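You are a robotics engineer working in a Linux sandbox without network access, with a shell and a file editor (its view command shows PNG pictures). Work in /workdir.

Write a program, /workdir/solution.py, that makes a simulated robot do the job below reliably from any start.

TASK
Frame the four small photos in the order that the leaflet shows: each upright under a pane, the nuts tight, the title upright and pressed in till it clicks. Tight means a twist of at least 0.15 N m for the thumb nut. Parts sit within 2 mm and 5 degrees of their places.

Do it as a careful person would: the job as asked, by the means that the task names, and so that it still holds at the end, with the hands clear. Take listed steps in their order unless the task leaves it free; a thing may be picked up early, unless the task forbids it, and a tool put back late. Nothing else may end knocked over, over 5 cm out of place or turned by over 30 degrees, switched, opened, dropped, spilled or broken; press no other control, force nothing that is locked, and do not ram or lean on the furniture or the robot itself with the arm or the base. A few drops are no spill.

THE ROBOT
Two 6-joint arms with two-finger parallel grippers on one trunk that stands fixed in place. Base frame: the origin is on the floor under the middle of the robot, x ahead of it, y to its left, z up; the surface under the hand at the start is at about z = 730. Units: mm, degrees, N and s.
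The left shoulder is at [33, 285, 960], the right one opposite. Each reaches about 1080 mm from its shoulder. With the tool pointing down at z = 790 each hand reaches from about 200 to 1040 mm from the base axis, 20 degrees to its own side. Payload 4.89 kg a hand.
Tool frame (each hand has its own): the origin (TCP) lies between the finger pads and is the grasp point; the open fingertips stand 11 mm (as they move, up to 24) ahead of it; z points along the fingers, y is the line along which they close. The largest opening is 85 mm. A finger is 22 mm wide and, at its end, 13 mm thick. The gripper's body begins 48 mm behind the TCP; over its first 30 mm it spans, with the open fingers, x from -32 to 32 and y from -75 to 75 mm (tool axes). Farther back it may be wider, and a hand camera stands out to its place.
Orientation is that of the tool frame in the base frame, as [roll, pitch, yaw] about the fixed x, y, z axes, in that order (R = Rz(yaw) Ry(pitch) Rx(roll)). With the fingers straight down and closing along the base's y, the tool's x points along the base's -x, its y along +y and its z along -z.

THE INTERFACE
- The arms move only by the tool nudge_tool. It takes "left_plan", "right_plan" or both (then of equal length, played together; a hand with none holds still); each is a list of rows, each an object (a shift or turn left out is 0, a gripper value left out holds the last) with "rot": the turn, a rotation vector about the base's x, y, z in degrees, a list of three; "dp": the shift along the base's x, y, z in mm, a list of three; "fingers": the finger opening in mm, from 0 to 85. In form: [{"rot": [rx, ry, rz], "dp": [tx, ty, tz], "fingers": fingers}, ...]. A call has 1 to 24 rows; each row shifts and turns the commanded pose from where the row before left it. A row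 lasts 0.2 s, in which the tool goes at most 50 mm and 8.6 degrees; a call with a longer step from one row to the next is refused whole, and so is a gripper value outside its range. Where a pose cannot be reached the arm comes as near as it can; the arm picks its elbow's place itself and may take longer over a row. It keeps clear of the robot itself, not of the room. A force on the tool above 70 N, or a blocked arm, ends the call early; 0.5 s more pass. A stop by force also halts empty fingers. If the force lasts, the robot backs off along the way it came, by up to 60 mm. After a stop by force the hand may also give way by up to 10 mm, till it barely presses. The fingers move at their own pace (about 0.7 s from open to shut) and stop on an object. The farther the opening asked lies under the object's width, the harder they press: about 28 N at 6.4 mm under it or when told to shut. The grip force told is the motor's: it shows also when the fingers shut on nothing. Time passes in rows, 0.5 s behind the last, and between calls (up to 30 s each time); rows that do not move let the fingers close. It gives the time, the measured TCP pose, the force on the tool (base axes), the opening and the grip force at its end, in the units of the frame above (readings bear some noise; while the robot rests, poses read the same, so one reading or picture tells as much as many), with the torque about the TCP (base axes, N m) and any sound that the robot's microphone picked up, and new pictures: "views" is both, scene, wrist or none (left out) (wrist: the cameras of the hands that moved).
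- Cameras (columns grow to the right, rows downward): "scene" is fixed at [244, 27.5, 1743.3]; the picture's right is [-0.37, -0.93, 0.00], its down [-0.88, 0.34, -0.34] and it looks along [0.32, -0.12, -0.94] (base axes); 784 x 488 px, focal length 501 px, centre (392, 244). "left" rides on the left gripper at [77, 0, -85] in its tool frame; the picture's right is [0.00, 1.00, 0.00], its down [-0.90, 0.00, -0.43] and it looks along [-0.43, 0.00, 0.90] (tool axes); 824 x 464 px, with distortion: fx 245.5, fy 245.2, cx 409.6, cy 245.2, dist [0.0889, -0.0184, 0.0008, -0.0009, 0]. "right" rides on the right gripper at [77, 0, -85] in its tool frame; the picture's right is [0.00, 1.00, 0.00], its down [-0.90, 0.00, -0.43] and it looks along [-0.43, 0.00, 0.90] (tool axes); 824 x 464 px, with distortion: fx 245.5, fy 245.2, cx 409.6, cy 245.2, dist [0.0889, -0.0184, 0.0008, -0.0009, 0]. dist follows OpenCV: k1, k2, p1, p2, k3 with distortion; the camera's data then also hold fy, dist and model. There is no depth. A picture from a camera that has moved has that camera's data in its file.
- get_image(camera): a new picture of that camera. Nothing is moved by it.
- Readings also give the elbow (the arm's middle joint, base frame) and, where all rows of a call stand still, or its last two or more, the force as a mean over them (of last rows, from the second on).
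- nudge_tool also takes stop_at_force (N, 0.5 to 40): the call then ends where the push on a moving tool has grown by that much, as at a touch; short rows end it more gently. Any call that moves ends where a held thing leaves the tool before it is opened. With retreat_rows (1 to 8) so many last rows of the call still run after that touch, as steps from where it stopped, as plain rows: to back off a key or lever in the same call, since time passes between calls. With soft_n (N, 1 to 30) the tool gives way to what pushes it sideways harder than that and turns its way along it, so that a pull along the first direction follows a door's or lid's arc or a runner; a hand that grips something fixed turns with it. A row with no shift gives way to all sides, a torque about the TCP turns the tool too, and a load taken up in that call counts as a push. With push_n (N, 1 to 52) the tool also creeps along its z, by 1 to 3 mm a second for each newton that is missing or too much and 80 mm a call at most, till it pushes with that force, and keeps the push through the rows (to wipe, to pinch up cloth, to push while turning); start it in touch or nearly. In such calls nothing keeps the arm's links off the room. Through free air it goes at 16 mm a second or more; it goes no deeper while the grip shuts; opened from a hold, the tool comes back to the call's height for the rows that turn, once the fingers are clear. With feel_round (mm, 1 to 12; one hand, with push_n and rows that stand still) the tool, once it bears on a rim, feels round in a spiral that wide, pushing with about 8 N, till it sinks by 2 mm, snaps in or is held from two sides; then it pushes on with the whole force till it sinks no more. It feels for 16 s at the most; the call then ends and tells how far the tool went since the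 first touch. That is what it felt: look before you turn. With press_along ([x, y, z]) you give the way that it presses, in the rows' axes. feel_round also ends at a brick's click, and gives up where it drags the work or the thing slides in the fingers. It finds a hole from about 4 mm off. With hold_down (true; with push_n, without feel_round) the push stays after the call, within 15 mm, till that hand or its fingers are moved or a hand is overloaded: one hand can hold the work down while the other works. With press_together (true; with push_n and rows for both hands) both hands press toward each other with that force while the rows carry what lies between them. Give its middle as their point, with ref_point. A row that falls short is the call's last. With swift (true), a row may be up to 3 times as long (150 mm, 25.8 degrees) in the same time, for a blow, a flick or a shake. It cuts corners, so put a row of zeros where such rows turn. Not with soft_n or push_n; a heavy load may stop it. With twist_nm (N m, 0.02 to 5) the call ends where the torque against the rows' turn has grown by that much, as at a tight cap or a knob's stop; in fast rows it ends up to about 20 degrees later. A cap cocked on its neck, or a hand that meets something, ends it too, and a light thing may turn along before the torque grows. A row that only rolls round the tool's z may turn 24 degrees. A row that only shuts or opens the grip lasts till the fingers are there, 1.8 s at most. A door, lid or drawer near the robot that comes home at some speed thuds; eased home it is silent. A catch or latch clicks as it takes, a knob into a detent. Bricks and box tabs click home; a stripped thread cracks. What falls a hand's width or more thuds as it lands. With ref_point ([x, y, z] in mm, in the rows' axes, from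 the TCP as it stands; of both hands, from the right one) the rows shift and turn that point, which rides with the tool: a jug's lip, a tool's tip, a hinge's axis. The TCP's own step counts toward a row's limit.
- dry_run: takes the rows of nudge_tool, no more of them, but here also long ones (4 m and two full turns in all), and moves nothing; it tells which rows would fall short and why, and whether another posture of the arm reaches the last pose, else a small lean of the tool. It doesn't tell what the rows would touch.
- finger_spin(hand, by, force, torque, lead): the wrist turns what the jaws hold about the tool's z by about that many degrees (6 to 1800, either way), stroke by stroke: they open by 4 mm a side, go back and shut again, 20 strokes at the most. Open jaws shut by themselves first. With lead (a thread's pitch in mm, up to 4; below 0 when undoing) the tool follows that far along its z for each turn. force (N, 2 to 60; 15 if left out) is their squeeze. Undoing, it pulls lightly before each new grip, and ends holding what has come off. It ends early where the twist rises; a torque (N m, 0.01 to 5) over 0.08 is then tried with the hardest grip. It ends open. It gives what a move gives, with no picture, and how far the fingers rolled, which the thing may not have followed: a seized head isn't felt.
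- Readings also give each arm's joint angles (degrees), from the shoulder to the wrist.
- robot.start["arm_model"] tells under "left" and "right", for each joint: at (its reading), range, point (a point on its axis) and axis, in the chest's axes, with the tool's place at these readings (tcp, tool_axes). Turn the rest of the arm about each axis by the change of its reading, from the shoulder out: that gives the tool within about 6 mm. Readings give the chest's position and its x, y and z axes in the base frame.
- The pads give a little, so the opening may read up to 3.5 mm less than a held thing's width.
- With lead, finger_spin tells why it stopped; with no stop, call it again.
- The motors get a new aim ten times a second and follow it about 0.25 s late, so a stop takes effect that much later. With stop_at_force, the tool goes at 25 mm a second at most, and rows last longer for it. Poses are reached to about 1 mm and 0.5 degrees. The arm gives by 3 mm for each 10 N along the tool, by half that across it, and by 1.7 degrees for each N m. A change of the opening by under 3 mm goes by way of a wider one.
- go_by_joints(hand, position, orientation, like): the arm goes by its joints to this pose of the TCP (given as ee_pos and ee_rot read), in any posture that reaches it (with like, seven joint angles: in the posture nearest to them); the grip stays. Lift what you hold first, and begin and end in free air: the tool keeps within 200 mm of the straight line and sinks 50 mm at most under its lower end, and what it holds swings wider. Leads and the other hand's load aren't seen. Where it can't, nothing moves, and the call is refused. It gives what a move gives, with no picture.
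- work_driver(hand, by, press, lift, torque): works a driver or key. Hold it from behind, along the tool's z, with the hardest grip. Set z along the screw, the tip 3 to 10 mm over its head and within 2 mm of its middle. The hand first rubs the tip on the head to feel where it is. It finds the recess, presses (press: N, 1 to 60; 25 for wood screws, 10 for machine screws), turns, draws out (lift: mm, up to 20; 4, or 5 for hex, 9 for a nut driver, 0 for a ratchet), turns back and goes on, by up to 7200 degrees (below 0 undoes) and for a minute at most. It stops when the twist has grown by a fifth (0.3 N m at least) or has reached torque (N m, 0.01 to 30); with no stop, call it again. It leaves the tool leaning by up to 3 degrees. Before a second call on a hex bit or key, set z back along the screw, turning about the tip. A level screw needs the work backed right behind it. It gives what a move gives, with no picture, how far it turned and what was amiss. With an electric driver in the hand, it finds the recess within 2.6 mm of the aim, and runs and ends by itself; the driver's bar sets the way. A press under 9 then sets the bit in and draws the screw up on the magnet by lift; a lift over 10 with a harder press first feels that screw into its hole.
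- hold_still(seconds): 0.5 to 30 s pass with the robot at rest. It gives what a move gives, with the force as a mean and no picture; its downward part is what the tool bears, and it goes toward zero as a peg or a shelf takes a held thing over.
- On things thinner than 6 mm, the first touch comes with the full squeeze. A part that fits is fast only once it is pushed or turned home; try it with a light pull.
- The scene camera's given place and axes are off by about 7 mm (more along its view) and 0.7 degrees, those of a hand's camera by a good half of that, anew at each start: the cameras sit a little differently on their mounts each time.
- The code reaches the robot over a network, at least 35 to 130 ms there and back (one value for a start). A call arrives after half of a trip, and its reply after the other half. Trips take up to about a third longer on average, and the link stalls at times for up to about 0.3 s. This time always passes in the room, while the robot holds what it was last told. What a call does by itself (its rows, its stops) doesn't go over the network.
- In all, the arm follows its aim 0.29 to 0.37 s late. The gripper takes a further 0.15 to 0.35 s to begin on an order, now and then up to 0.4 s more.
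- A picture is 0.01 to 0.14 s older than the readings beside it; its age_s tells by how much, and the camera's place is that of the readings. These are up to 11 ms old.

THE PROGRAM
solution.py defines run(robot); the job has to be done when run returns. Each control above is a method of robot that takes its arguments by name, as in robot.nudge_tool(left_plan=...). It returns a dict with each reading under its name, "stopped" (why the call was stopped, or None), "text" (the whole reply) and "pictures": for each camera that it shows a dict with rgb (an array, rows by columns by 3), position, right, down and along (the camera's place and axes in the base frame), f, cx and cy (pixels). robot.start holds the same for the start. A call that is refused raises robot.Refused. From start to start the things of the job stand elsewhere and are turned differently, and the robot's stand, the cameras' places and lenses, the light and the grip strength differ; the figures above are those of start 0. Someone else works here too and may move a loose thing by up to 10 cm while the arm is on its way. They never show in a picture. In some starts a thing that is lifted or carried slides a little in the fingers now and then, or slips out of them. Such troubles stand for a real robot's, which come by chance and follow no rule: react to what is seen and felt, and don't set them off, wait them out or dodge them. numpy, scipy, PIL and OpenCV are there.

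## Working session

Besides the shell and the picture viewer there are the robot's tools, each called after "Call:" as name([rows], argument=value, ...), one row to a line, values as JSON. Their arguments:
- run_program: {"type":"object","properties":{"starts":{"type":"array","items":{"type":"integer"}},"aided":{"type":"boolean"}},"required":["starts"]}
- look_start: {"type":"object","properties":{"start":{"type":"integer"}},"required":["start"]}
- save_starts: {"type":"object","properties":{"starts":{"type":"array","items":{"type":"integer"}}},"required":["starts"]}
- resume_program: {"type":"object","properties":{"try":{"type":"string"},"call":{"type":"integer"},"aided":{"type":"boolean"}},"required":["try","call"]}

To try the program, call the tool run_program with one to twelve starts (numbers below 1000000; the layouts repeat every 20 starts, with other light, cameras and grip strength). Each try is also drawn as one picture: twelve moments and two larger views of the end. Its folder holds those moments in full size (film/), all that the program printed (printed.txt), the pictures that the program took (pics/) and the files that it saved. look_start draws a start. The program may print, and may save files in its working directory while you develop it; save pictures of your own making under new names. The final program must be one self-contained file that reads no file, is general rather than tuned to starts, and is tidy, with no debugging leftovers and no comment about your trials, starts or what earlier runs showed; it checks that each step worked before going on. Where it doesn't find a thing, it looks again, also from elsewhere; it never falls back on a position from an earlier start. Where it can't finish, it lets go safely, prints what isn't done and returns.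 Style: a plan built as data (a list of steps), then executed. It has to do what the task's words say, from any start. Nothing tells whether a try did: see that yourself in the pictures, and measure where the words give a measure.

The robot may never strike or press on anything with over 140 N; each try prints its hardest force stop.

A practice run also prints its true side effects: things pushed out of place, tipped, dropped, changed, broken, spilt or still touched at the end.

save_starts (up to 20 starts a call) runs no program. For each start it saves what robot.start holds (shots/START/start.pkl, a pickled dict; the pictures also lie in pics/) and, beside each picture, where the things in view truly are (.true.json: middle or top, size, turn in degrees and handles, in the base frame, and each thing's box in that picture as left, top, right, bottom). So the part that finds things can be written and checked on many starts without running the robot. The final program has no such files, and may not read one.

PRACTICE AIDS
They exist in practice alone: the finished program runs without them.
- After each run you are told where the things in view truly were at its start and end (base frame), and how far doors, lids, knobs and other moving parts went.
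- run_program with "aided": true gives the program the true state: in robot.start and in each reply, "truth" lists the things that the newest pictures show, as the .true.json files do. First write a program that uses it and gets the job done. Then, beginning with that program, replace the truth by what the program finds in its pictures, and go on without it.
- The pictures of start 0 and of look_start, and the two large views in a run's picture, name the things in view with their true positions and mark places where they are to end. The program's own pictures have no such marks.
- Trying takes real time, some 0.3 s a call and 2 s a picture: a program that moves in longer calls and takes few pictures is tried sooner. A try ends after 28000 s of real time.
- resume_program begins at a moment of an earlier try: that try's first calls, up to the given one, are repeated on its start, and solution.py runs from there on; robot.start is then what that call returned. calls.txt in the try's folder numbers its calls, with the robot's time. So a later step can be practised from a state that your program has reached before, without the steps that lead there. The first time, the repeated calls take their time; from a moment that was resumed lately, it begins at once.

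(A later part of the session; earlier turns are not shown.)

```bash
cd /workdir; ls; ls dev; cat dev/base.py; cat dev/geo.py; cat solution.py | tail -80
```

```text
dev
pics
runs
shots
solution.py
start0
base.py
geo.py
l1.py
l2.py
l3.py
l4.py
import numpy as np, cv2
from scipy.spatial.transform import Rotation as Rot

def Rz(a): return Rot.from_euler('z', a, degrees=True).as_matrix()
def Ry(a): return Rot.from_euler('y', a, degrees=True).as_matrix()
def Rx(a): return Rot.from_euler('x', a, degrees=True).as_matrix()
DOWN = np.diag([-1.0, 1.0, -1.0])
CAM_P = np.array([77.0, 0, -85])

class Ex:
    def __init__(s, robot):
        s.r = robot; s.last = robot.start; s.log = []
    def pose(s, h):
        return np.array(s.last[h+'_ee_pos'], float), Rot.from_euler('xyz', s.last[h+'_ee_rot'], degrees=True).as_matrix()
    def call(s, name, **k):
        s.last = getattr(s.r, name)(**k)
        if s.last.get('stopped'): print('STOPPED', name, s.last['stopped'])
        return s.last
    def move(s, h, p, R=None, fingers=None, step=45, **k):
        p0, R0 = s.pose(h)
        R = R0 if R is None else R
        d = np.array(p, float) - p0
        rv = Rot.from_matrix(R @ R0.T).as_rotvec(degrees=True)
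        n = int(max(1, np.ceil(np.linalg.norm(d)/step), np.ceil(np.linalg.norm(rv)/8.3)))
        row = {'dp': list(map(float, d/n)), 'rot': list(map(float, rv/n))}
        if fingers is not None: row['fingers'] = fingers
        while n > 0:
            m = min(n, 24); n -= m
            r = s.call('nudge_tool', **{h+'_plan': [row]*m}, **k)
            if r.get('stopped'): break
        return r
    def img(s, h):
        r = s.r.get_image(camera=h)
        pic = r['pictures'][h]
        s.log.append(dict(h=h, pic=pic, r={k: v for k, v in r.items() if k != 'pictures'}, last={k: v for k, v in s.last.items() if k != 'pictures'}))
        return pic
    def save(s):
        import pickle
        pickle.dump(s.log, open('log.pkl', 'wb'))
    def touch(s, h, dz=-30, f=3, step=2.0):
        n = int(np.ceil(abs(dz)/step))
        r = s.call('nudge_tool', **{h+'_plan': [{'dp': [0, 0, dz/n]}]*n}, stop_at_force=f)
        print('touch', r[h+'_ee_pos'], r[h+'_wrist_force'], r[h+'_width'])
        return r
    def look(s, h, target, dist, yaw=0, pitch=0, roll=0, **k):
        R = Rz(yaw) @ Ry(pitch) @ Rx(roll) @ DOWN
        along = R @ np.array([-0.431, 0, 0.9023])
        cam = np.array(target, float) - dist*along
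        s.move(h, cam - R @ CAM_P, R, **k)
        return s.img(h)

TIPW = [0, 20, 28.3, 40.2, 50.3, 60.4, 70.4, 85.3]; TIPZ = [24.1, 24.2, 23.6, 22.3, 20.9, 18.9, 16.4, 11.0]
def tip(w): return float(np.interp(w, TIPW, TIPZ))
class Ex2(Ex):
    def __init__(s, robot):
        super().__init__(robot)
        s.cmd = {h: list(s.pose(h)) for h in ('left', 'right')}; s.n = {'left': 1, 'right': 1}
    def show(s, tag, h):
        r = s.last
        lines = r['text'].split('\n'); k = max(i for i, l in enumerate(lines) if l.startswith('chest axes'))
        print(tag, r['t'], r[h+'_ee_pos'], r[h+'_ee_rot'], r[h+'_wrist_force'], r[h+'_moment'], r[h+'_width'], r[h+'_finger_force'], ' | '.join(lines[k+1:])[:400].replace('the force on the tool changed by as much as was asked; the commanded pose now lies on the row\'s line, as far along as the tool got', 'F'), [k for k in r if not k.startswith(('left', 'right', 'chest', 'stopped')) and k not in ('t', 'text', 'pictures', 'truth')])
    def call(s, name, **k):
        s.last = getattr(s.r, name)(**k)
        return s.last
    def sync(s, h):
        s.cmd[h] = list(s.pose(h)); s.n[h] = 1
    def move(s, h, p, R=None, fingers=None, step=45, **k):
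        p0, R0 = s.cmd[h]
        R = R0 if R is None else R
        d = np.array(p, float) - p0
        rv = Rot.from_matrix(R @ R0.T).as_rotvec(degrees=True)
        n = int(max(1, np.ceil(np.linalg.norm(d)/step), np.ceil(np.linalg.norm(rv)/8.3)))
        row = {'dp': list(map(float, d/n)), 'rot': list(map(float, rv/n))}
        if fingers is not None: row['fingers'] = fingers
        while n > 0:
            m = min(n, 24); n -= m
            r = s.call('nudge_tool', **{h+'_plan': [row]*m}, **k)
            if r.get('stopped'): break
        pm, Rm = s.pose(h)
        if r.get('stopped'):
            u = d/max(np.linalg.norm(d), 1e-6)
            s.cmd[h] = [p0 + u*((pm-p0) @ u), R if np.linalg.norm(rv) < 1 else Rm]
        else:
            s.n[h] += 1; g = max(1/s.n[h], .25)
            s.cmd[h] = [np.array(p, float)*(1-g) + g*pm, R]
        return r
    def fine(s, h, p, R=None, tol=.3, tries=12):
        for i in range(tries):
            s.move(h, np.array(p, float) + [0, 0, .4*(i % 2)], R)
            if np.abs(s.pose(h)[0][:2] - p[:2]).max() < tol: break
        return i+1
    def grip(s, h, w):
        return s.call('nudge_tool', **{h+'_plan': [{'fingers': w}]})
    def truth(s, *names):
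        for t in s.r.get_image(camera='scene')['truth']:
            if any(n in t['name'] for n in names): print('   T', t['name'], t['centre'], t['yaw'], t['tilt'], t['foot_top_z'])
import pickle,numpy as np,cv2
from scipy.spatial.transform import Rotation as Rot
np.set_printoptions(precision=2,suppress=True,linewidth=200)
def campose(p):
    C=np.array([p['right'],p['down'],p['along']],float).T
    u,_,vt=np.linalg.svd(C)
    return u@vt,np.array(p['position'],float)
def proj(p,C,c,X):
    q=(X-c)@C
    x=q[...,0]/q[...,2];y=q[...,1]/q[...,2]
    if 'dist' in p:
        k1,k2,p1,p2,k3=p['dist'];r2=x*x+y*y;f=1+k1*r2+k2*r2*r2
        x,y=x*f+2*p1*x*y+p2*(r2+2*x*x),y*f+p1*(r2+2*y*y)+2*p2*x*y
    return np.stack([p['f']*x+p['cx'],p.get('fy',p['f'])*y+p['cy']],-1)
def ortho(p,C,c,ctr,z,hx,hy,s):
    # up = +x, right = -y
    xs=ctr[0]+hx-(np.arange(int(2*hx*s))+.5)/s; ys=ctr[1]+hy-(np.arange(int(2*hy*s))+.5)/s
    X=np.stack([*np.meshgrid(xs,ys,indexing='ij'),np.full((len(xs),len(ys)),z)],-1)
    uv=proj(p,C,c,X).astype(np.float32)
    return cv2.remap(np.ascontiguousarray(p['rgb']),uv[...,0],uv[...,1],cv2.INTER_CUBIC)
def save(n,im): cv2.imwrite(n,np.ascontiguousarray(im[...,::-1]) if im.ndim==3 else im)
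    def move(s, h, p, R=None, fingers=None, step=45, **k):
        p0, R0 = s.cmd[h]
        R = R0 if R is None else R
        d = np.array(p, float) - p0
        rv = Rot.from_matrix(R @ R0.T).as_rotvec(degrees=True)
        n = int(max(1, np.ceil(np.linalg.norm(d)/step), np.ceil(np.linalg.norm(rv)/8.3)))
        row = {'dp': list(map(float, d/n)), 'rot': list(map(float, rv/n))}
        if fingers is not None: row['fingers'] = fingers
        while n > 0:
            m = min(n, 24); n -= m
            r = s.call('nudge_tool', **{h+'_plan': [row]*m}, **k)
            if r.get('stopped'): break
        pm, Rm = s.pose(h)
        if r.get('stopped'):
            u = d/max(np.linalg.norm(d), 1e-6)
            s.cmd[h] = [p0 + u*((pm-p0) @ u), R if np.linalg.norm(rv) < 1 else Rm]
        else:
            s.n[h] += 1; g = max(1/s.n[h], .25)
            s.cmd[h] = [np.array(p, float)*(1-g) + g*pm, R]
        return r
    def fine(s, h, p, R=None, tol=.3, tries=12):
        for i in range(tries):
            s.move(h, np.array(p, float) + [0, 0, .4*(i % 2)], R)
            if np.abs(s.pose(h)[0][:2] - p[:2]).max() < tol: break
        return i+1
    def grip(s, h, w):
        return s.call('nudge_tool', **{h+'_plan': [{'fingers': w}]})
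    def truth(s, *names):
        for t in s.r.get_image(camera='scene')['truth']:
            if any(n in t['name'] for n in names): print('   T', t['name'], t['centre'], t['yaw'], t['tilt'], t['foot_top_z'])

import pickle
def run(robot):
    e = Ex2(robot); LOG = []
    T = {'all': robot.start['truth']}
    def shot(h, tag):
        r = robot.get_image(camera=h); T['all'] = r['truth']
        LOG.append(dict(h=h, tag=tag, pos=e.last[h+'_ee_pos'], rot=e.last[h+'_ee_rot'], width=e.last[h+'_width'], truth=r['truth'], cam={k: v for k, v in r['pictures'][h].items() if k != 'rgb'}))
    def tr(name): return [t for t in robot.start['truth'] if name in t['name']]
    BASE = {'left': np.array([60, 420.]), 'right': np.array([60, -420.])}
    def look(h, target, dist, yaw, pitch, roll, tag):
        R = Rz(yaw) @ Ry(pitch) @ Rx(roll) @ DOWN
        cam = np.array(target, float) - dist*(R @ np.array([-0.431, 0, 0.9023]))
        e.move(h, cam - R @ CAM_P, R); shot(h, tag)
    def hover(h, c, yaw, tag):
        c = np.array(c, float)
        for back, up in ((45, 95), (0, 50)):
            p = c + [0, 0, up] - Rz(yaw) @ [back, 0, 0]
            d = p[:2] - BASE[h]; r = np.linalg.norm(d)
            if r > 900: p[:2] = BASE[h] + d*900/r
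            e.move(h, p, Rz(yaw) @ DOWN); shot(h, tag)
        e.move(h, e.cmd[h][0] + [0, 0, 30])
    F = np.array(tr('front')[0]['centre']) + [0, 0, 5]; B = np.array(tr('back')[0]['centre'])
    e.move('right', [450, -520, 1000])
    for h, s in (('left', 1), ('right', -1)):
        look(h, F + [0, 70*s, 0], 230, 0, 0, 0, 'cal')
        look(h, F + [0, 0, 0], 220, 70*s, 10, 0, 'cal')
        look(h, F + [0, -50*s, 0], 210, -20*s, 15, 15*s, 'cal')
        look(h, F + [0, 0, 0], 220, -110*s, 10, 0, 'cal')
        e.move(h, [F[0], F[1] + 100*s, 900], DOWN)
        look(h, [F[0] + 130, F[1] + 250*s, 739], 360, 0, 0, 0, 'survey')
        look(h, [F[0] + 330, F[1] + 250*s, 739], 360, 0, -12, 0, 'survey')
        look(h, B, 260, 0, -10, 0, 'back')
        e.move(h, [F[0] + 50, F[1] + 200*s, 880], DOWN)
        if h == 'left':
            for t in tr('photo'): hover(h, t['centre'], 0, t['name'])
            for t in tr('nut'): hover(h, t['centre'], 0, t['name'])
        else:
            for t in tr('pane')[:3]: hover(h, t['centre'], 0, t['name'])
            for t in tr('title'): hover(h, t['centre'], (t['yaw'] + 90) % 180 - 90, t['name'])
        e.move(h, [500, 450*s, 950], DOWN)
        e.move(h, [450, 520*s, 1000])
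    robot.get_image(camera='scene')
    if abs(F[1] + 50) < 1 and abs(F[0] - 530) < 1:
        h = 'left'
        for z in (830, 790):
            for r in (900, 910, 915, 920, 924):
                e.move(h, [60 + r, 420, z]); e.show(r, h); print(e.last['left_joint angles'])
        e.move(h, [600, 420, 900])
    pickle.dump(LOG, open('log.pkl', 'wb'))
```

```bash
cd /workdir; cat dev/l4.py; cat /tmp/all.txt | head -60; ls runs/009_start20 runs/009_start20/pics | head -100
```

```text
from geo import *
from scipy.ndimage import map_coordinates
from scipy.optimize import least_squares
import sys
L=pickle.load(open('../runs/003_start0/log.pkl','rb'))
def rect(cx,cy,w,h,hole,step=4,margin=3):
    P=[];N=[];T=[]
    for n,half,other in [((1,0),w/2,h/2),((-1,0),w/2,h/2),((0,1),h/2,w/2),((0,-1),h/2,w/2)]:
        n=np.array(n,float);t=np.array([-n[1],n[0]])
        for s in np.linspace(-other+margin,other-margin,max(2,int(2*other/step))):
            P.append([*(np.array([cx,cy])+n*half+t*s),0]);N.append([*(-n if hole else n),0]);T.append([*t,0])
    return np.array(P),np.array(N),np.array(T)
parts=[rect(0,0,130,320,0)]+[rect(7,y,64,42,1) for y in (-108,-36,36,108)]
P,N,T=[np.vstack(a) for a in zip(*parts)]
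ID=np.concatenate([np.full(len(a[0]),i) for i,a in enumerate(parts)])
def Rv(v): return Rot.from_rotvec(v,degrees=True).as_matrix()
def measure(p,C,c,X,Nn,Tt,rng,gam):
    g=(p['rgb'].astype(np.float32)/255)**gam
    g=g.mean(2)
    uv=proj(p,C,c,X); t=proj(p,C,c,X+Tt*.5)-uv; t/=np.linalg.norm(t,axis=1)[:,None]
    n=np.stack([-t[:,1],t[:,0]],1); n*=np.sign(((proj(p,C,c,X+Nn*.5)-uv)*n).sum(1))[:,None]
    s=np.arange(-rng-2,rng+2.01,.25)
    prof=0
    for a in (-1.5,-.5,.5,1.5):
        q=uv[:,None]+n[:,None]*s[None,:,None]+a*t[:,None]
        prof=prof+map_coordinates(g,[q[...,1],q[...,0]],order=1,mode='nearest')/4
    from scipy.ndimage import gaussian_filter1d
    d=-gaussian_filter1d(prof,3,axis=1,order=1)*4
    k=d[:,8:-8].argmax(1)+8; i=np.arange(len(k))
    a,b,c_=d[i,k-1],d[i,k],d[i,k+1]
    off=s[k]+.25*.5*(a-c_)/np.minimum(a-2*b+c_,-1e-9)
    ok=(b>0.02)&(uv[:,0]>5)&(uv[:,0]<818)&(uv[:,1]>5)&(uv[:,1]<458)&(((c-X)*Nn).sum(1)<0)&(uv[:,1]<278)
    return uv+n*off[:,None],n,ok

for h,idx in (('left',range(0,10)),('right',range(15,25))):
    x0={'left':[-1,.4,6.7,-.36,.25,0],'right':[-2.9,3.4,-7.8,-.25,-.15,.28]}[h]
    for i in idx:
        l=L[i];p=dict(l['pic']);p['cx']-=.5;p['cy']-=.5
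        C0,c0=campose(p)
        r=l['last'];Pp=np.array(r[h+'_ee_pos']);R=Rot.from_euler('xyz',r[h+'_ee_rot'],degrees=True).as_matrix()
        C1,c1=R@Rot.from_euler('zyx',[90,-25.5,0],degrees=True).as_matrix(),Pp+R@[77,0,-85]
        X=P+[530,-50,759]
        cam=lambda x:(C0@Rv(x[3:6]),c0+C0@x[:3])
        x=np.array(x0,float)
        for rng in (4,2,2):
            M=measure(p,*cam(x),X,N,T,rng,1)
            res=lambda x:((proj(p,*cam(x),X)-M[0])*M[1]).sum(1)[M[2]]
            x=least_squares(res,x,loss='cauchy',f_scale=.3).x
        C,c=cam(x)
        # where the nominal mount would put the front's middle
        q=(np.array([530,-50,759])-c)@C
        Cn,cn=cam(np.array(x0)); 
        Ct,ct=C1@Rv(x0[3:]),c1+C1@x0[:3]
        print(i,M[2].sum(),round(np.median(abs(res(x)))*1.48,2),x,C1.T@(c-c1),Rot.from_matrix(C1.T@C).as_rotvec(degrees=True),cn+Cn@q-[530,-50,759],ct+Ct@q-[530,-50,759])
        if i in (1,16):
            im=cv2.resize(p['rgb'],None,fx=2,fy=2,interpolation=cv2.INTER_CUBIC)
            for uv,n,rr in zip(M[0][M[2]],M[1][M[2]],res(x)):
                a=uv*2+.5;b=a-n*rr*40
                cv2.line(im,tuple(a.round().astype(int)),tuple(b.round().astype(int)),(255,0,0))
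            save(f'/tmp/r{i}.png',im[200:700,300:1400])
save('/tmp/a.png',np.vstack([cv2.imread(f'/tmp/r{i}.png')[...,::-1] for i in (1,16)]))
START 0 [610.1, 174.3, 1003.0] [-180.0, 0.0, 180.0] [592.4, -233.7, 1047.9] [-180.0, 0.0, 180.0] [-0.0, 0.3, 960.0] [ 244.    27.5 1743.3] 501.0 245.5
    acrylic pane [515.0, -385.0, 751.0] [50.0, 72.0, 4.0] -93.0 0 [749.0, 753.0] {}
    acrylic pane [515.0, -290.0, 751.0] [50.0, 72.0, 4.0] -91.0 0 [749.0, 753.0] {}
    acrylic pane [625.0, -385.0, 751.0] [50.0, 72.0, 4.0] -89.0 0 [749.0, 753.0] {}
    acrylic pane [625.0, -290.0, 751.0] [50.0, 72.0, 4.0] -87.0 0 [749.0, 753.0] {}
    four-window front [530.0, -50.0, 754.0] [320.0, 130.0, 10.0] -90.0 0 [749.0, 759.0] {}
    pocketed back board [707.0, -50.0, 757.0] [320.0, 130.0, 37.0] -90.0 0 [739.0, 776.0] {}
    seasons frame parts board [625.0, -50.0, 739.0] [800.0, 350.0, 19.0] -90.0 0 [730.0, 749.0] {}
    small autumn photo [625.0, 190.0, 751.0] [50.0, 72.0, 4.0] -92.0 0 [749.0, 753.0] {}
    small beach photo [515.0, 190.0, 751.0] [50.0, 72.0, 4.0] -89.0 0 [749.0, 753.0] {}
    small poppy photo [625.0, 285.0, 751.0] [50.0, 72.0, 4.0] -86.0 0 [749.0, 753.0] {}
    small snow photo [515.0, 285.0, 751.0] [50.0, 72.0, 4.0] -95.0 0 [749.0, 753.0] {}
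    thumb nut [637.0, 359.0, 739.0] [22.0, 22.0, 10.0] -11.0 32 [728.0, 751.0] {}
    thumb nut [697.0, 156.0, 744.0] [22.0, 22.0, 10.0] -71.0 0 [739.0, 749.0] {}
    thumb nut [699.0, 251.0, 744.0] [22.0, 22.0, 10.0] 45.0 0 [739.0, 749.0] {}
    thumb nut [799.0, 173.0, 744.0] [22.0, 22.0, 10.0] 41.0 0 [739.0, 749.0] {}
    title plate [725.0, -264.0, 745.0] [70.0, 16.0, 12.0] -122.0 0 [739.0, 751.0] {}
START 1 [530.0, 298.0, 1071.1] [-180.0, 0.0, -180.0] [552.5, -94.6, 1003.0] [180.0, 0.0, 180.0] [0.1, 0.0, 960.1] [ 177.5  -74.9 2114.2] 670.4 245.5
    acrylic pane [508.0, -290.0, 751.0] [50.0, 72.0, 4.0] -94.0 0 [749.0, 753.0] {}
    acrylic pane [509.0, -195.0, 751.0] [50.0, 72.0, 4.0] -92.0 0 [749.0, 753.0] {}
    acrylic pane [618.0, -292.0, 751.0] [50.0, 72.0, 4.0] -90.0 0 [749.0, 753.0] {}
    acrylic pane [619.0, -197.0, 751.0] [50.0, 72.0, 4.0] -88.0 0 [749.0, 753.0] {}
    four-window front [527.0, 44.0, 754.0] [320.0, 130.0, 10.0] -91.0 0 [749.0, 759.0] {}
    pocketed back board [704.0, 42.0, 757.0] [320.0, 130.0, 37.0] -91.0 0 [739.0, 776.0] {}
    seasons frame parts board [622.0, 43.0, 739.0] [800.0, 350.0, 19.0] -91.0 0 [730.0, 749.0] {}
    small autumn photo [625.0, 283.0, 751.0] [50.0, 72.0, 4.0] -93.0 0 [749.0, 753.0] {}
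    small beach photo [515.0, 284.0, 751.0] [50.0, 72.0, 4.0] -90.0 0 [749.0, 753.0] {}
    small poppy photo [626.0, 378.0, 751.0] [50.0, 72.0, 4.0] -87.0 0 [749.0, 753.0] {}
    small snow photo [516.0, 379.0, 751.0] [50.0, 72.0, 4.0] -96.0 0 [749.0, 753.0] {}
    thumb nut [722.0, 316.0, 744.0] [22.0, 22.0, 10.0] -30.0 0 [739.0, 749.0] {}
    thumb nut [770.0, 422.0, 744.0] [22.0, 22.0, 10.0] -154.0 0 [739.0, 749.0] {}
    thumb nut [788.0, 243.0, 744.0] [22.0, 22.0, 10.0] 167.0 0 [739.0, 749.0] {}
    thumb nut [806.0, 323.0, 740.0] [22.0, 22.0, 10.0] 47.0 43 [726.0, 755.0] {}
    title plate [795.0, -269.0, 745.0] [70.0, 16.0, 12.0] -50.0 19 [730.0, 760.0] {}
START 2 [542.6, 306.5, 1068.6] [180.0, 0.0, 180.0] [539.3, -153.4, 1002.4] [-180.0, 0.0, -180.0] [-0.0, 0.2, 960.0] [ 426.7 -293.3 2051.7] 670.4 245.5
    acrylic pane [615.0, -235.0, 751.0] [50.0, 72.0, 4.0] -93.0 0 [749.0, 753.0] {}
    acrylic pane [615.0, -140.0, 751.0] [50.0, 72.0, 4.0] -91.0 0 [749.0, 753.0] {}
    acrylic pane [725.0, -235.0, 751.0] [50.0, 72.0, 4.0] -89.0 0 [749.0, 753.0] {}
    acrylic pane [725.0, -140.0, 751.0] [50.0, 72.0, 4.0] -87.0 0 [749.0, 753.0] {}
    four-window front [630.0, 100.0, 754.0] [320.0, 130.0, 10.0] -90.0 0 [749.0, 759.0] {}
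    pocketed back board [807.0, 100.0, 757.0] [320.0, 130.0, 37.0] -90.0 0 [739.0, 776.0] {}
    seasons frame parts board [725.0, 100.0, 739.0] [800.0, 350.0, 19.0] -90.0 0 [730.0, 749.0] {}
    small autumn photo [725.0, 340.0, 751.0] [50.0, 72.0, 4.0] -92.0 0 [749.0, 753.0] {}
    small beach photo [615.0, 340.0, 751.0] [50.0, 72.0, 4.0] -89.0 0 [749.0, 753.0] {}
    small poppy photo [725.0, 435.0, 751.0] [50.0, 72.0, 4.0] -86.0 0 [749.0, 753.0] {}
    small snow photo [615.0, 435.0, 751.0] [50.0, 72.0, 4.0] -95.0 0 [749.0, 753.0] {}
    thumb nut [544.0, 426.0, 740.0] [22.0, 22.0, 10.0] 137.0 40 [727.0, 754.0] {}
    thumb nut [562.0, 494.0, 744.0] [22.0, 22.0, 10.0] -58.0 0 [739.0, 749.0] {}
    thumb nut [795.0, 508.0, 740.0] [22.0, 22.0, 10.0] -154.0 33 [727.0, 752.0] {}
    thumb nut [821.0, 365.0, 744.0] [22.0, 22.0, 10.0] -66.0 0 [739.0, 749.0] {}
    title plate [884.0, -132.0, 745.0] [70.0, 16.0, 12.0] 130.0 0 [739.0, 751.0] {}
START 3 [684.8, 393.4, 1068.8] [-180.0, 0.0, -180.0] [540.4, -149.1, 1011.9] [-180.0, 0.0, 180.0] [0.2, 0.0, 960.0] [ 158.4 -571.7 1952.3] 670.4 245.5
    acrylic pane [549.0, -234.0, 751.0] [50.0, 72.0, 4.0] -91.0 0 [749.0, 753.0] {}
    acrylic pane [550.0, -329.0, 751.0] [50.0, 72.0, 4.0] -93.0 0 [749.0, 753.0] {}
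    acrylic pane [659.0, -234.0, 751.0] [50.0, 72.0, 4.0] -87.0 0 [749.0, 753.0] {}
    acrylic pane [660.0, -329.0, 751.0] [50.0, 72.0, 4.0] -89.0 0 [749.0, 753.0] {}
    four-window front [563.0, 6.0, 754.0] [320.0, 130.0, 10.0] -90.0 0 [749.0, 759.0] {}
    pocketed back board [769.0, -9.0, 757.0] [320.0, 130.0, 37.0] -88.0 0 [739.0, 776.0] {}
    seasons frame parts board [658.0, 6.0, 739.0] [800.0, 350.0, 19.0] -90.0 0 [730.0, 749.0] {}
    small autumn photo [657.0, 246.0, 751.0] [50.0, 72.0, 4.0] -92.0 0 [749.0, 753.0] {}
runs/009_start20:
calls.txt
film
film.png
log.pkl
pics
printed.txt
solution.py

runs/009_start20/pics:
000_left.json
000_left.png
000_right.json
000_right.png
000_scene.json
000_scene.png
003_left.json
003_left.png
006_left.json
006_left.png
008_left.json
008_left.png
011_left.json
011_left.png
014_left.json
014_left.png
017_left.json
017_left.png
019_left.json
019_left.png
023_left.json
023_left.png
025_left.json
025_left.png
028_left.json
028_left.png
030_left.json
030_left.png
034_left.json
034_left.png
036_left.json
036_left.png
039_left.json
039_left.png
042_left.json
042_left.png
045_left.json
045_left.png
047_left.json
047_left.png
051_left.json
051_left.png
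053_left.json
053_left.png
056_left.json
056_left.png
059_left.json
059_left.png
062_left.json
062_left.png
064_left.json
064_left.png
071_right.json
071_right.png
073_right.json
073_right.png
076_right.json
076_right.png
078_right.json
078_right.png
082_right.json
082_right.png
084_right.json
084_right.png
087_right.json
087_right.png
090_right.json
090_right.png
093_right.json
093_right.png
096_right.json
096_right.png
098_right.json
098_right.png
102_right.json
102_right.png
104_right.json
104_right.png
107_right.json
107_right.png
110_right.json
110_right.png
114_scene.json
114_scene.png
```

```bash
cd /workdir/dev; cat > ds.py <<'EOF'
import pickle, glob, os, json, cv2, numpy as np
def load(run):
    L = pickle.load(open(run + '/log.pkl', 'rb'))
    fs = [f for f in sorted(glob.glob(run + '/pics/*.png')) if not os.path.basename(f).startswith('000') and 'scene' not in f]
    assert len(fs) == len(L), (len(fs), len(L))
    for l, f in zip(L, fs):
        l['file'] = f
    return L
def rgb(l): return cv2.imread(l['file'])[..., ::-1].copy()
RUNS = sorted(glob.glob('/workdir/runs/009_start*'))
EOF
python -c "
from ds import *
L=load(RUNS[0])
for i,l in enumerate(L): print(i,l['h'],l['tag'],l['pos'],l['rot'],l['width'])
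print(L[0]['cam']); print(L[0]['truth'][0])
ims=[cv2.imread(L[i]['file']) for i in (0,1,2,3,4,5,6,7)]
cv2.imwrite('/tmp/a.png',np.vstack([np.hstack(ims[i:i+2]) for i in range(0,8,2)]))
"; python - <<'EOF'
import re
for b in open('/tmp/all.txt').read().split('START ')[1:]:
    ls=b.split('\n')
    s=ls[0].split()[0]
    o=[]
    for l in ls[1:]:
        m=re.match(r'\s+(.*?) \[(.*?)\] \[.*?\] (\S+) (\S+)',l)
        if m and any(k in m[1] for k in ('front','back','nut','title')):
            c=[int(float(v)) for v in m[2].split(',')]
            o.append(f"{m[1].split()[-1][:2] if 'back' not in m[1] else 'bk'}({c[0]},{c[1]}"+(f" y{int(float(m[3]))+90}" if 'nut' not in m[1] else (f" z{c[2]}" if c[2]!=744 else ''))+(f" t{m[4]}" if m[4]!='0' else '')+")")
    print(s,' '.join(o))
EOF
```

```text
0 left cal [507.1, 19.8, 882.6] [179.9, 0.0, -179.9] 85.4
1 left cal [530.3, -47.2, 873.2] [-180.0, -10.0, -109.8] 85.4
2 left cal [534.2, -129.1, 859.5] [165.1, -15.1, 160.0] 85.4
3 left cal [529.7, -51.3, 874.7] [-179.9, -10.0, 70.1] 85.4
4 left survey [579.5, 199.5, 978.1] [-179.6, 0.0, 180.0] 85.4
5 left survey [734.3, 200.4, 957.6] [-179.8, 11.5, -179.9] 85.4
6 left back [645.1, -48.9, 899.9] [179.9, 10.0, 179.9] 85.4
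7 left small poppy photo [580.1, 285.5, 845.8] [-179.7, 0.1, 179.7] 85.4
8 left small poppy photo [625.9, 285.3, 801.7] [-179.9, 0.0, 179.7] 85.4
9 left small beach photo [468.0, 189.8, 846.0] [180.0, 0.3, 179.7] 85.4
10 left small beach photo [516.2, 190.5, 801.3] [-179.9, 0.0, 179.7] 85.4
11 left small autumn photo [580.4, 191.2, 845.8] [-179.9, 0.0, 179.7] 85.4
12 left small autumn photo [624.9, 190.3, 801.1] [-179.9, 0.0, 179.7] 85.4
13 left small snow photo [470.8, 282.6, 844.9] [-179.7, 0.3, 179.7] 85.4
14 left small snow photo [514.3, 284.8, 800.8] [-179.9, 0.0, 179.7] 85.4
15 left thumb nut [653.4, 154.5, 840.4] [-180.0, 0.0, 179.7] 85.4
16 left thumb nut [697.6, 155.9, 795.9] [-179.9, 0.0, 179.7] 85.4
17 left thumb nut [591.6, 359.2, 832.5] [-179.7, 0.3, 179.7] 85.4
18 left thumb nut [638.7, 359.4, 788.2] [-179.9, 0.1, 179.7] 85.4
19 left thumb nut [753.9, 175.0, 838.5] [-179.9, 0.1, 179.7] 85.4
20 left thumb nut [798.9, 173.7, 793.6] [-179.9, 0.1, 179.7] 85.4
21 left thumb nut [653.3, 252.1, 836.5] [-179.9, 0.1, 179.7] 85.4
22 left thumb nut [698.9, 252.5, 794.0] [-179.9, 0.0, 179.7] 85.4
23 right cal [505.6, -118.3, 880.6] [-179.8, 0.0, 180.0] 84.9
24 right cal [531.9, -51.9, 873.6] [180.0, -10.2, 109.8] 84.9
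25 right cal [534.2, 28.7, 859.7] [-165.1, -15.0, -160.2] 84.9
26 right cal [529.2, -49.0, 873.2] [180.0, -10.1, -70.1] 84.9
27 right survey [580.4, -302.1, 979.3] [179.6, -0.1, 179.9] 84.9
28 right survey [734.3, -300.6, 959.0] [179.9, 11.6, 179.9] 84.9
29 right back [647.9, -49.7, 899.9] [180.0, 9.8, 179.8] 84.9
30 right acrylic pane [470.6, -387.3, 845.8] [179.7, -0.1, 179.9] 84.9
31 right acrylic pane [514.6, -387.0, 800.4] [179.8, -0.2, 179.9] 84.9
32 right acrylic pane [468.4, -290.8, 845.5] [180.0, -0.1, 179.9] 84.9
33 right acrylic pane [513.8, -290.2, 800.4] [179.8, -0.3, 179.9] 84.9
34 right acrylic pane [579.8, -384.7, 844.6] [179.7, -0.3, 179.9] 84.9
35 right acrylic pane [625.5, -384.7, 798.9] [179.8, -0.4, -180.0] 84.9
36 right title plate [701.3, -303.5, 841.1] [179.8, -0.3, -121.7] 84.9
37 right title plate [726.1, -264.2, 795.3] [179.8, -0.4, -121.9] 84.9
{'position': array([431.1,  19.1, 967.2]), 'right': array([-0.0032,  1.    ,  0.0022]), 'down': array([0.903 , 0.002 , 0.4296]), 'along': array([ 0.4296,  0.0033, -0.903 ]), 'f': 245.5, 'cx': 409.6, 'cy': 245.2, 'fy': 245.2, 'dist': array([ 0.0889, -0.0184,  0.0008, -0.0009,  0.    ]), 'model': 'radial', 'age_s': 0.114}
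{'name': 'pocketed back board', 'centre': [707.0, -50.0, 757.0], 'size': [320.0, 130.0, 37.0], 'yaw': -90.0, 'tilt': 0, 'foot_top_z': [739.0, 776.0]}
0 fr(530,-50 y0) bk(707,-50 y0) nu(637,359 z739 t32) nu(697,156) nu(699,251) nu(799,173) pl(725,-264 y-32)
1 fr(527,44 y-1) bk(704,42 y-1) nu(722,316) nu(770,422) nu(788,243) nu(806,323 z740 t43) pl(795,-269 y40 t19)
2 fr(630,100 y0) bk(807,100 y0) nu(544,426 z740 t40) nu(562,494) nu(795,508 z740 t33) nu(821,365) pl(884,-132 y220)
3 fr(563,6 y0) bk(769,-9 y2) nu(532,404) nu(637,413 z740 t36) nu(746,284) nu(770,215) pl(748,-349 y161)
4 fr(530,0 y0) bk(707,0 y0) nu(724,405 z741 t53) nu(768,206) nu(801,408 z740 t33) nu(877,281 z735) pl(774,-338 y-9)
5 fr(680,0 y0) bk(893,-94 y180) nu(846,97) nu(875,410 z739 t29) nu(921,408 z740 t34) nu(974,250 z735) pl(913,-359 y243)
6 fr(514,98 y-1) bk(691,95 y-1) nu(694,493) nu(717,353) nu(785,341) nu(809,446 z735) pl(714,-128 y125)
7 fr(580,100 y0) bk(794,136 y182) nu(744,343) nu(802,325) nu(835,386) nu(849,509 z739 t31) pl(816,-125 y42)
8 fr(619,52 y0) bk(796,51 y0) nu(761,447) nu(836,354) nu(900,233 z739 t29) nu(900,337 z739 t30) pl(847,-196 y228)
9 fr(612,-101 y0) bk(789,-102 y0) nu(751,287) nu(788,184) nu(795,129) nu(877,240) pl(883,-432 y255 t14)
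10 fr(572,-40 y0) bk(749,-42 y0) nu(663,358) nu(744,204) nu(748,250) nu(852,178 z740 t35) pl(826,-265 y69)
11 fr(625,4 y1) bk(802,7 y1) nu(543,270) nu(806,217) nu(868,244) nu(873,308) pl(871,-293 y16)
12 fr(528,-15 y0) bk(705,-15 y0) nu(436,332 z741 t90) nu(606,392 z740 t36) nu(754,341) nu(805,-69 z740 t39) pl(785,-298 y29)
13 fr(523,-24 y1) bk(700,-19 y1) nu(534,372) nu(651,372) nu(750,275) nu(794,136 z741 t52) pl(772,-270 y232)
14 fr(527,-16 y-1) bk(704,-19 y-1) nu(446,289 z740 t44) nu(485,384) nu(791,241) nu(794,176) pl(723,-397 y229)
15 fr(630,-50 y0) bk(807,-50 y0) nu(545,183 z741 t53) nu(585,358 z740 t33) nu(789,261) nu(866,214) pl(596,-445 y257)
16 fr(481,-17 y1) bk(658,-15 y1) nu(391,282 z740 t36) nu(454,373) nu(698,356) nu(728,253) pl(745,-273 y185)
17 fr(589,-107 y1) bk(766,-104 y1) nu(498,167 z741 t48) nu(596,286) nu(778,105) nu(859,252 z740 t37) pl(837,-415 y92)
18 fr(632,-14 y1) bk(809,-10 y1) nu(788,289) nu(809,365) nu(904,165 z740 t40) nu(910,121 z741 t90) pl(835,-218 y79)
19 fr(664,-122 y-1) bk(841,-125 y-1) nu(758,267) nu(872,126) nu(916,109) nu(916,184) pl(916,-453 y169)
```

View /tmp/a.png

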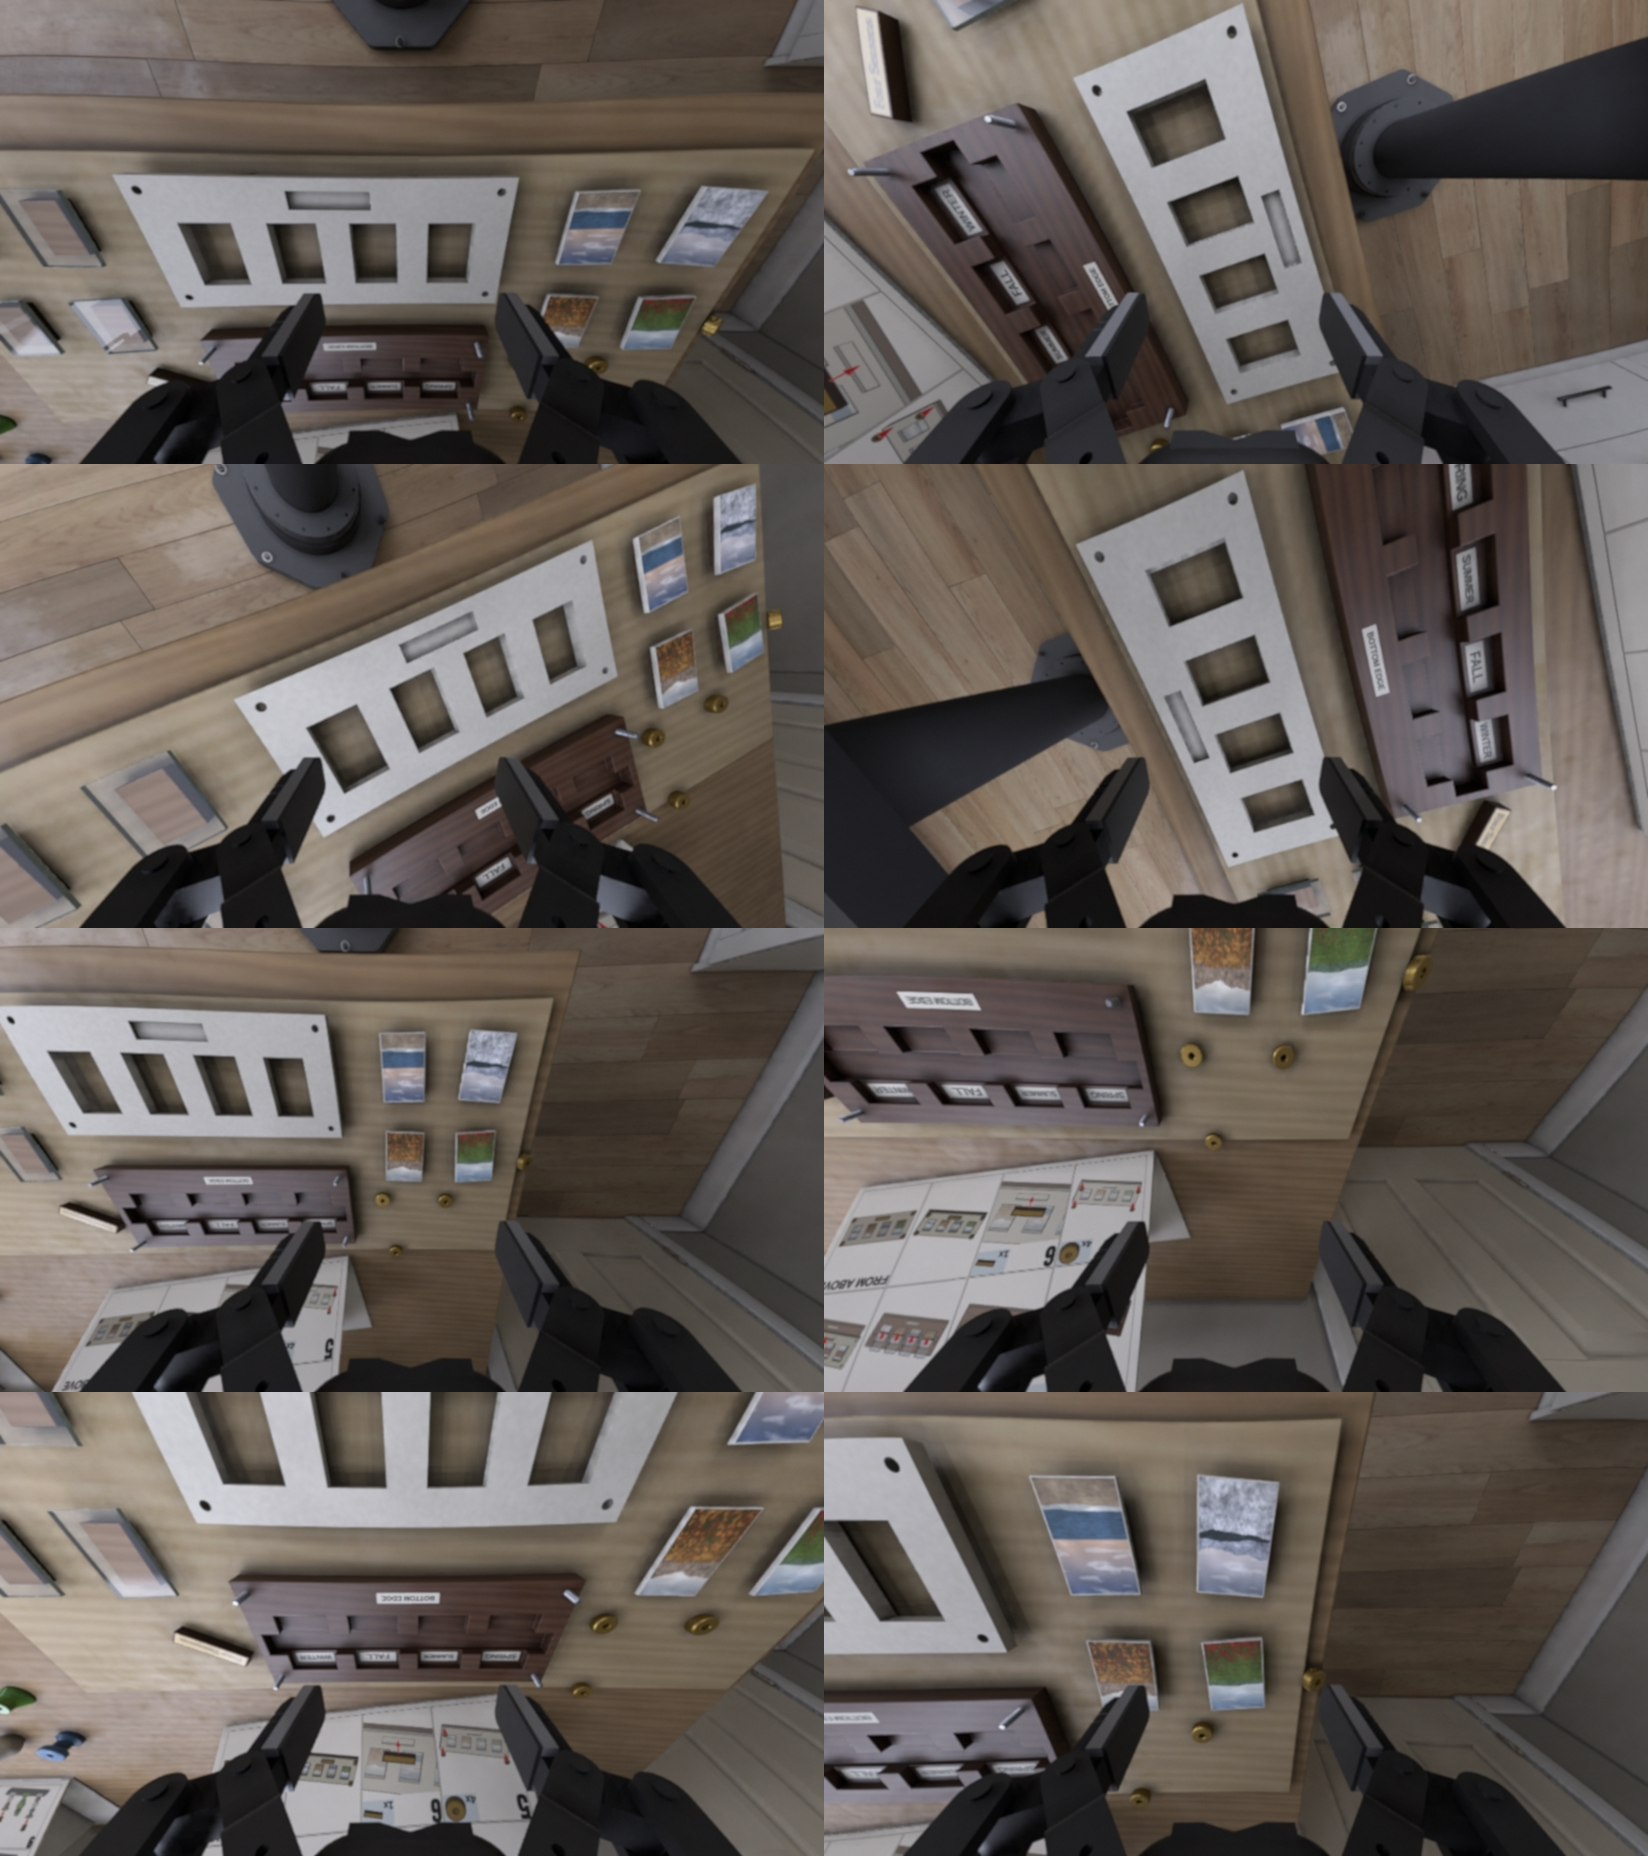

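```bash
cd /workdir/dev; python -c "
from ds import *
rows=[]
for r in RUNS:
    L=load(r)
    row=[cv2.imread(L[i]['file'])[60:330,290:530] for i in (8,16,18,20,22,33,35,37)]
    rows.append(np.hstack(row))
cv2.imwrite('/tmp/a.png',np.vstack(rows[:6]));cv2.imwrite('/tmp/b.png',np.vstack(rows[6:]))
"
```

```text
(no output)
```

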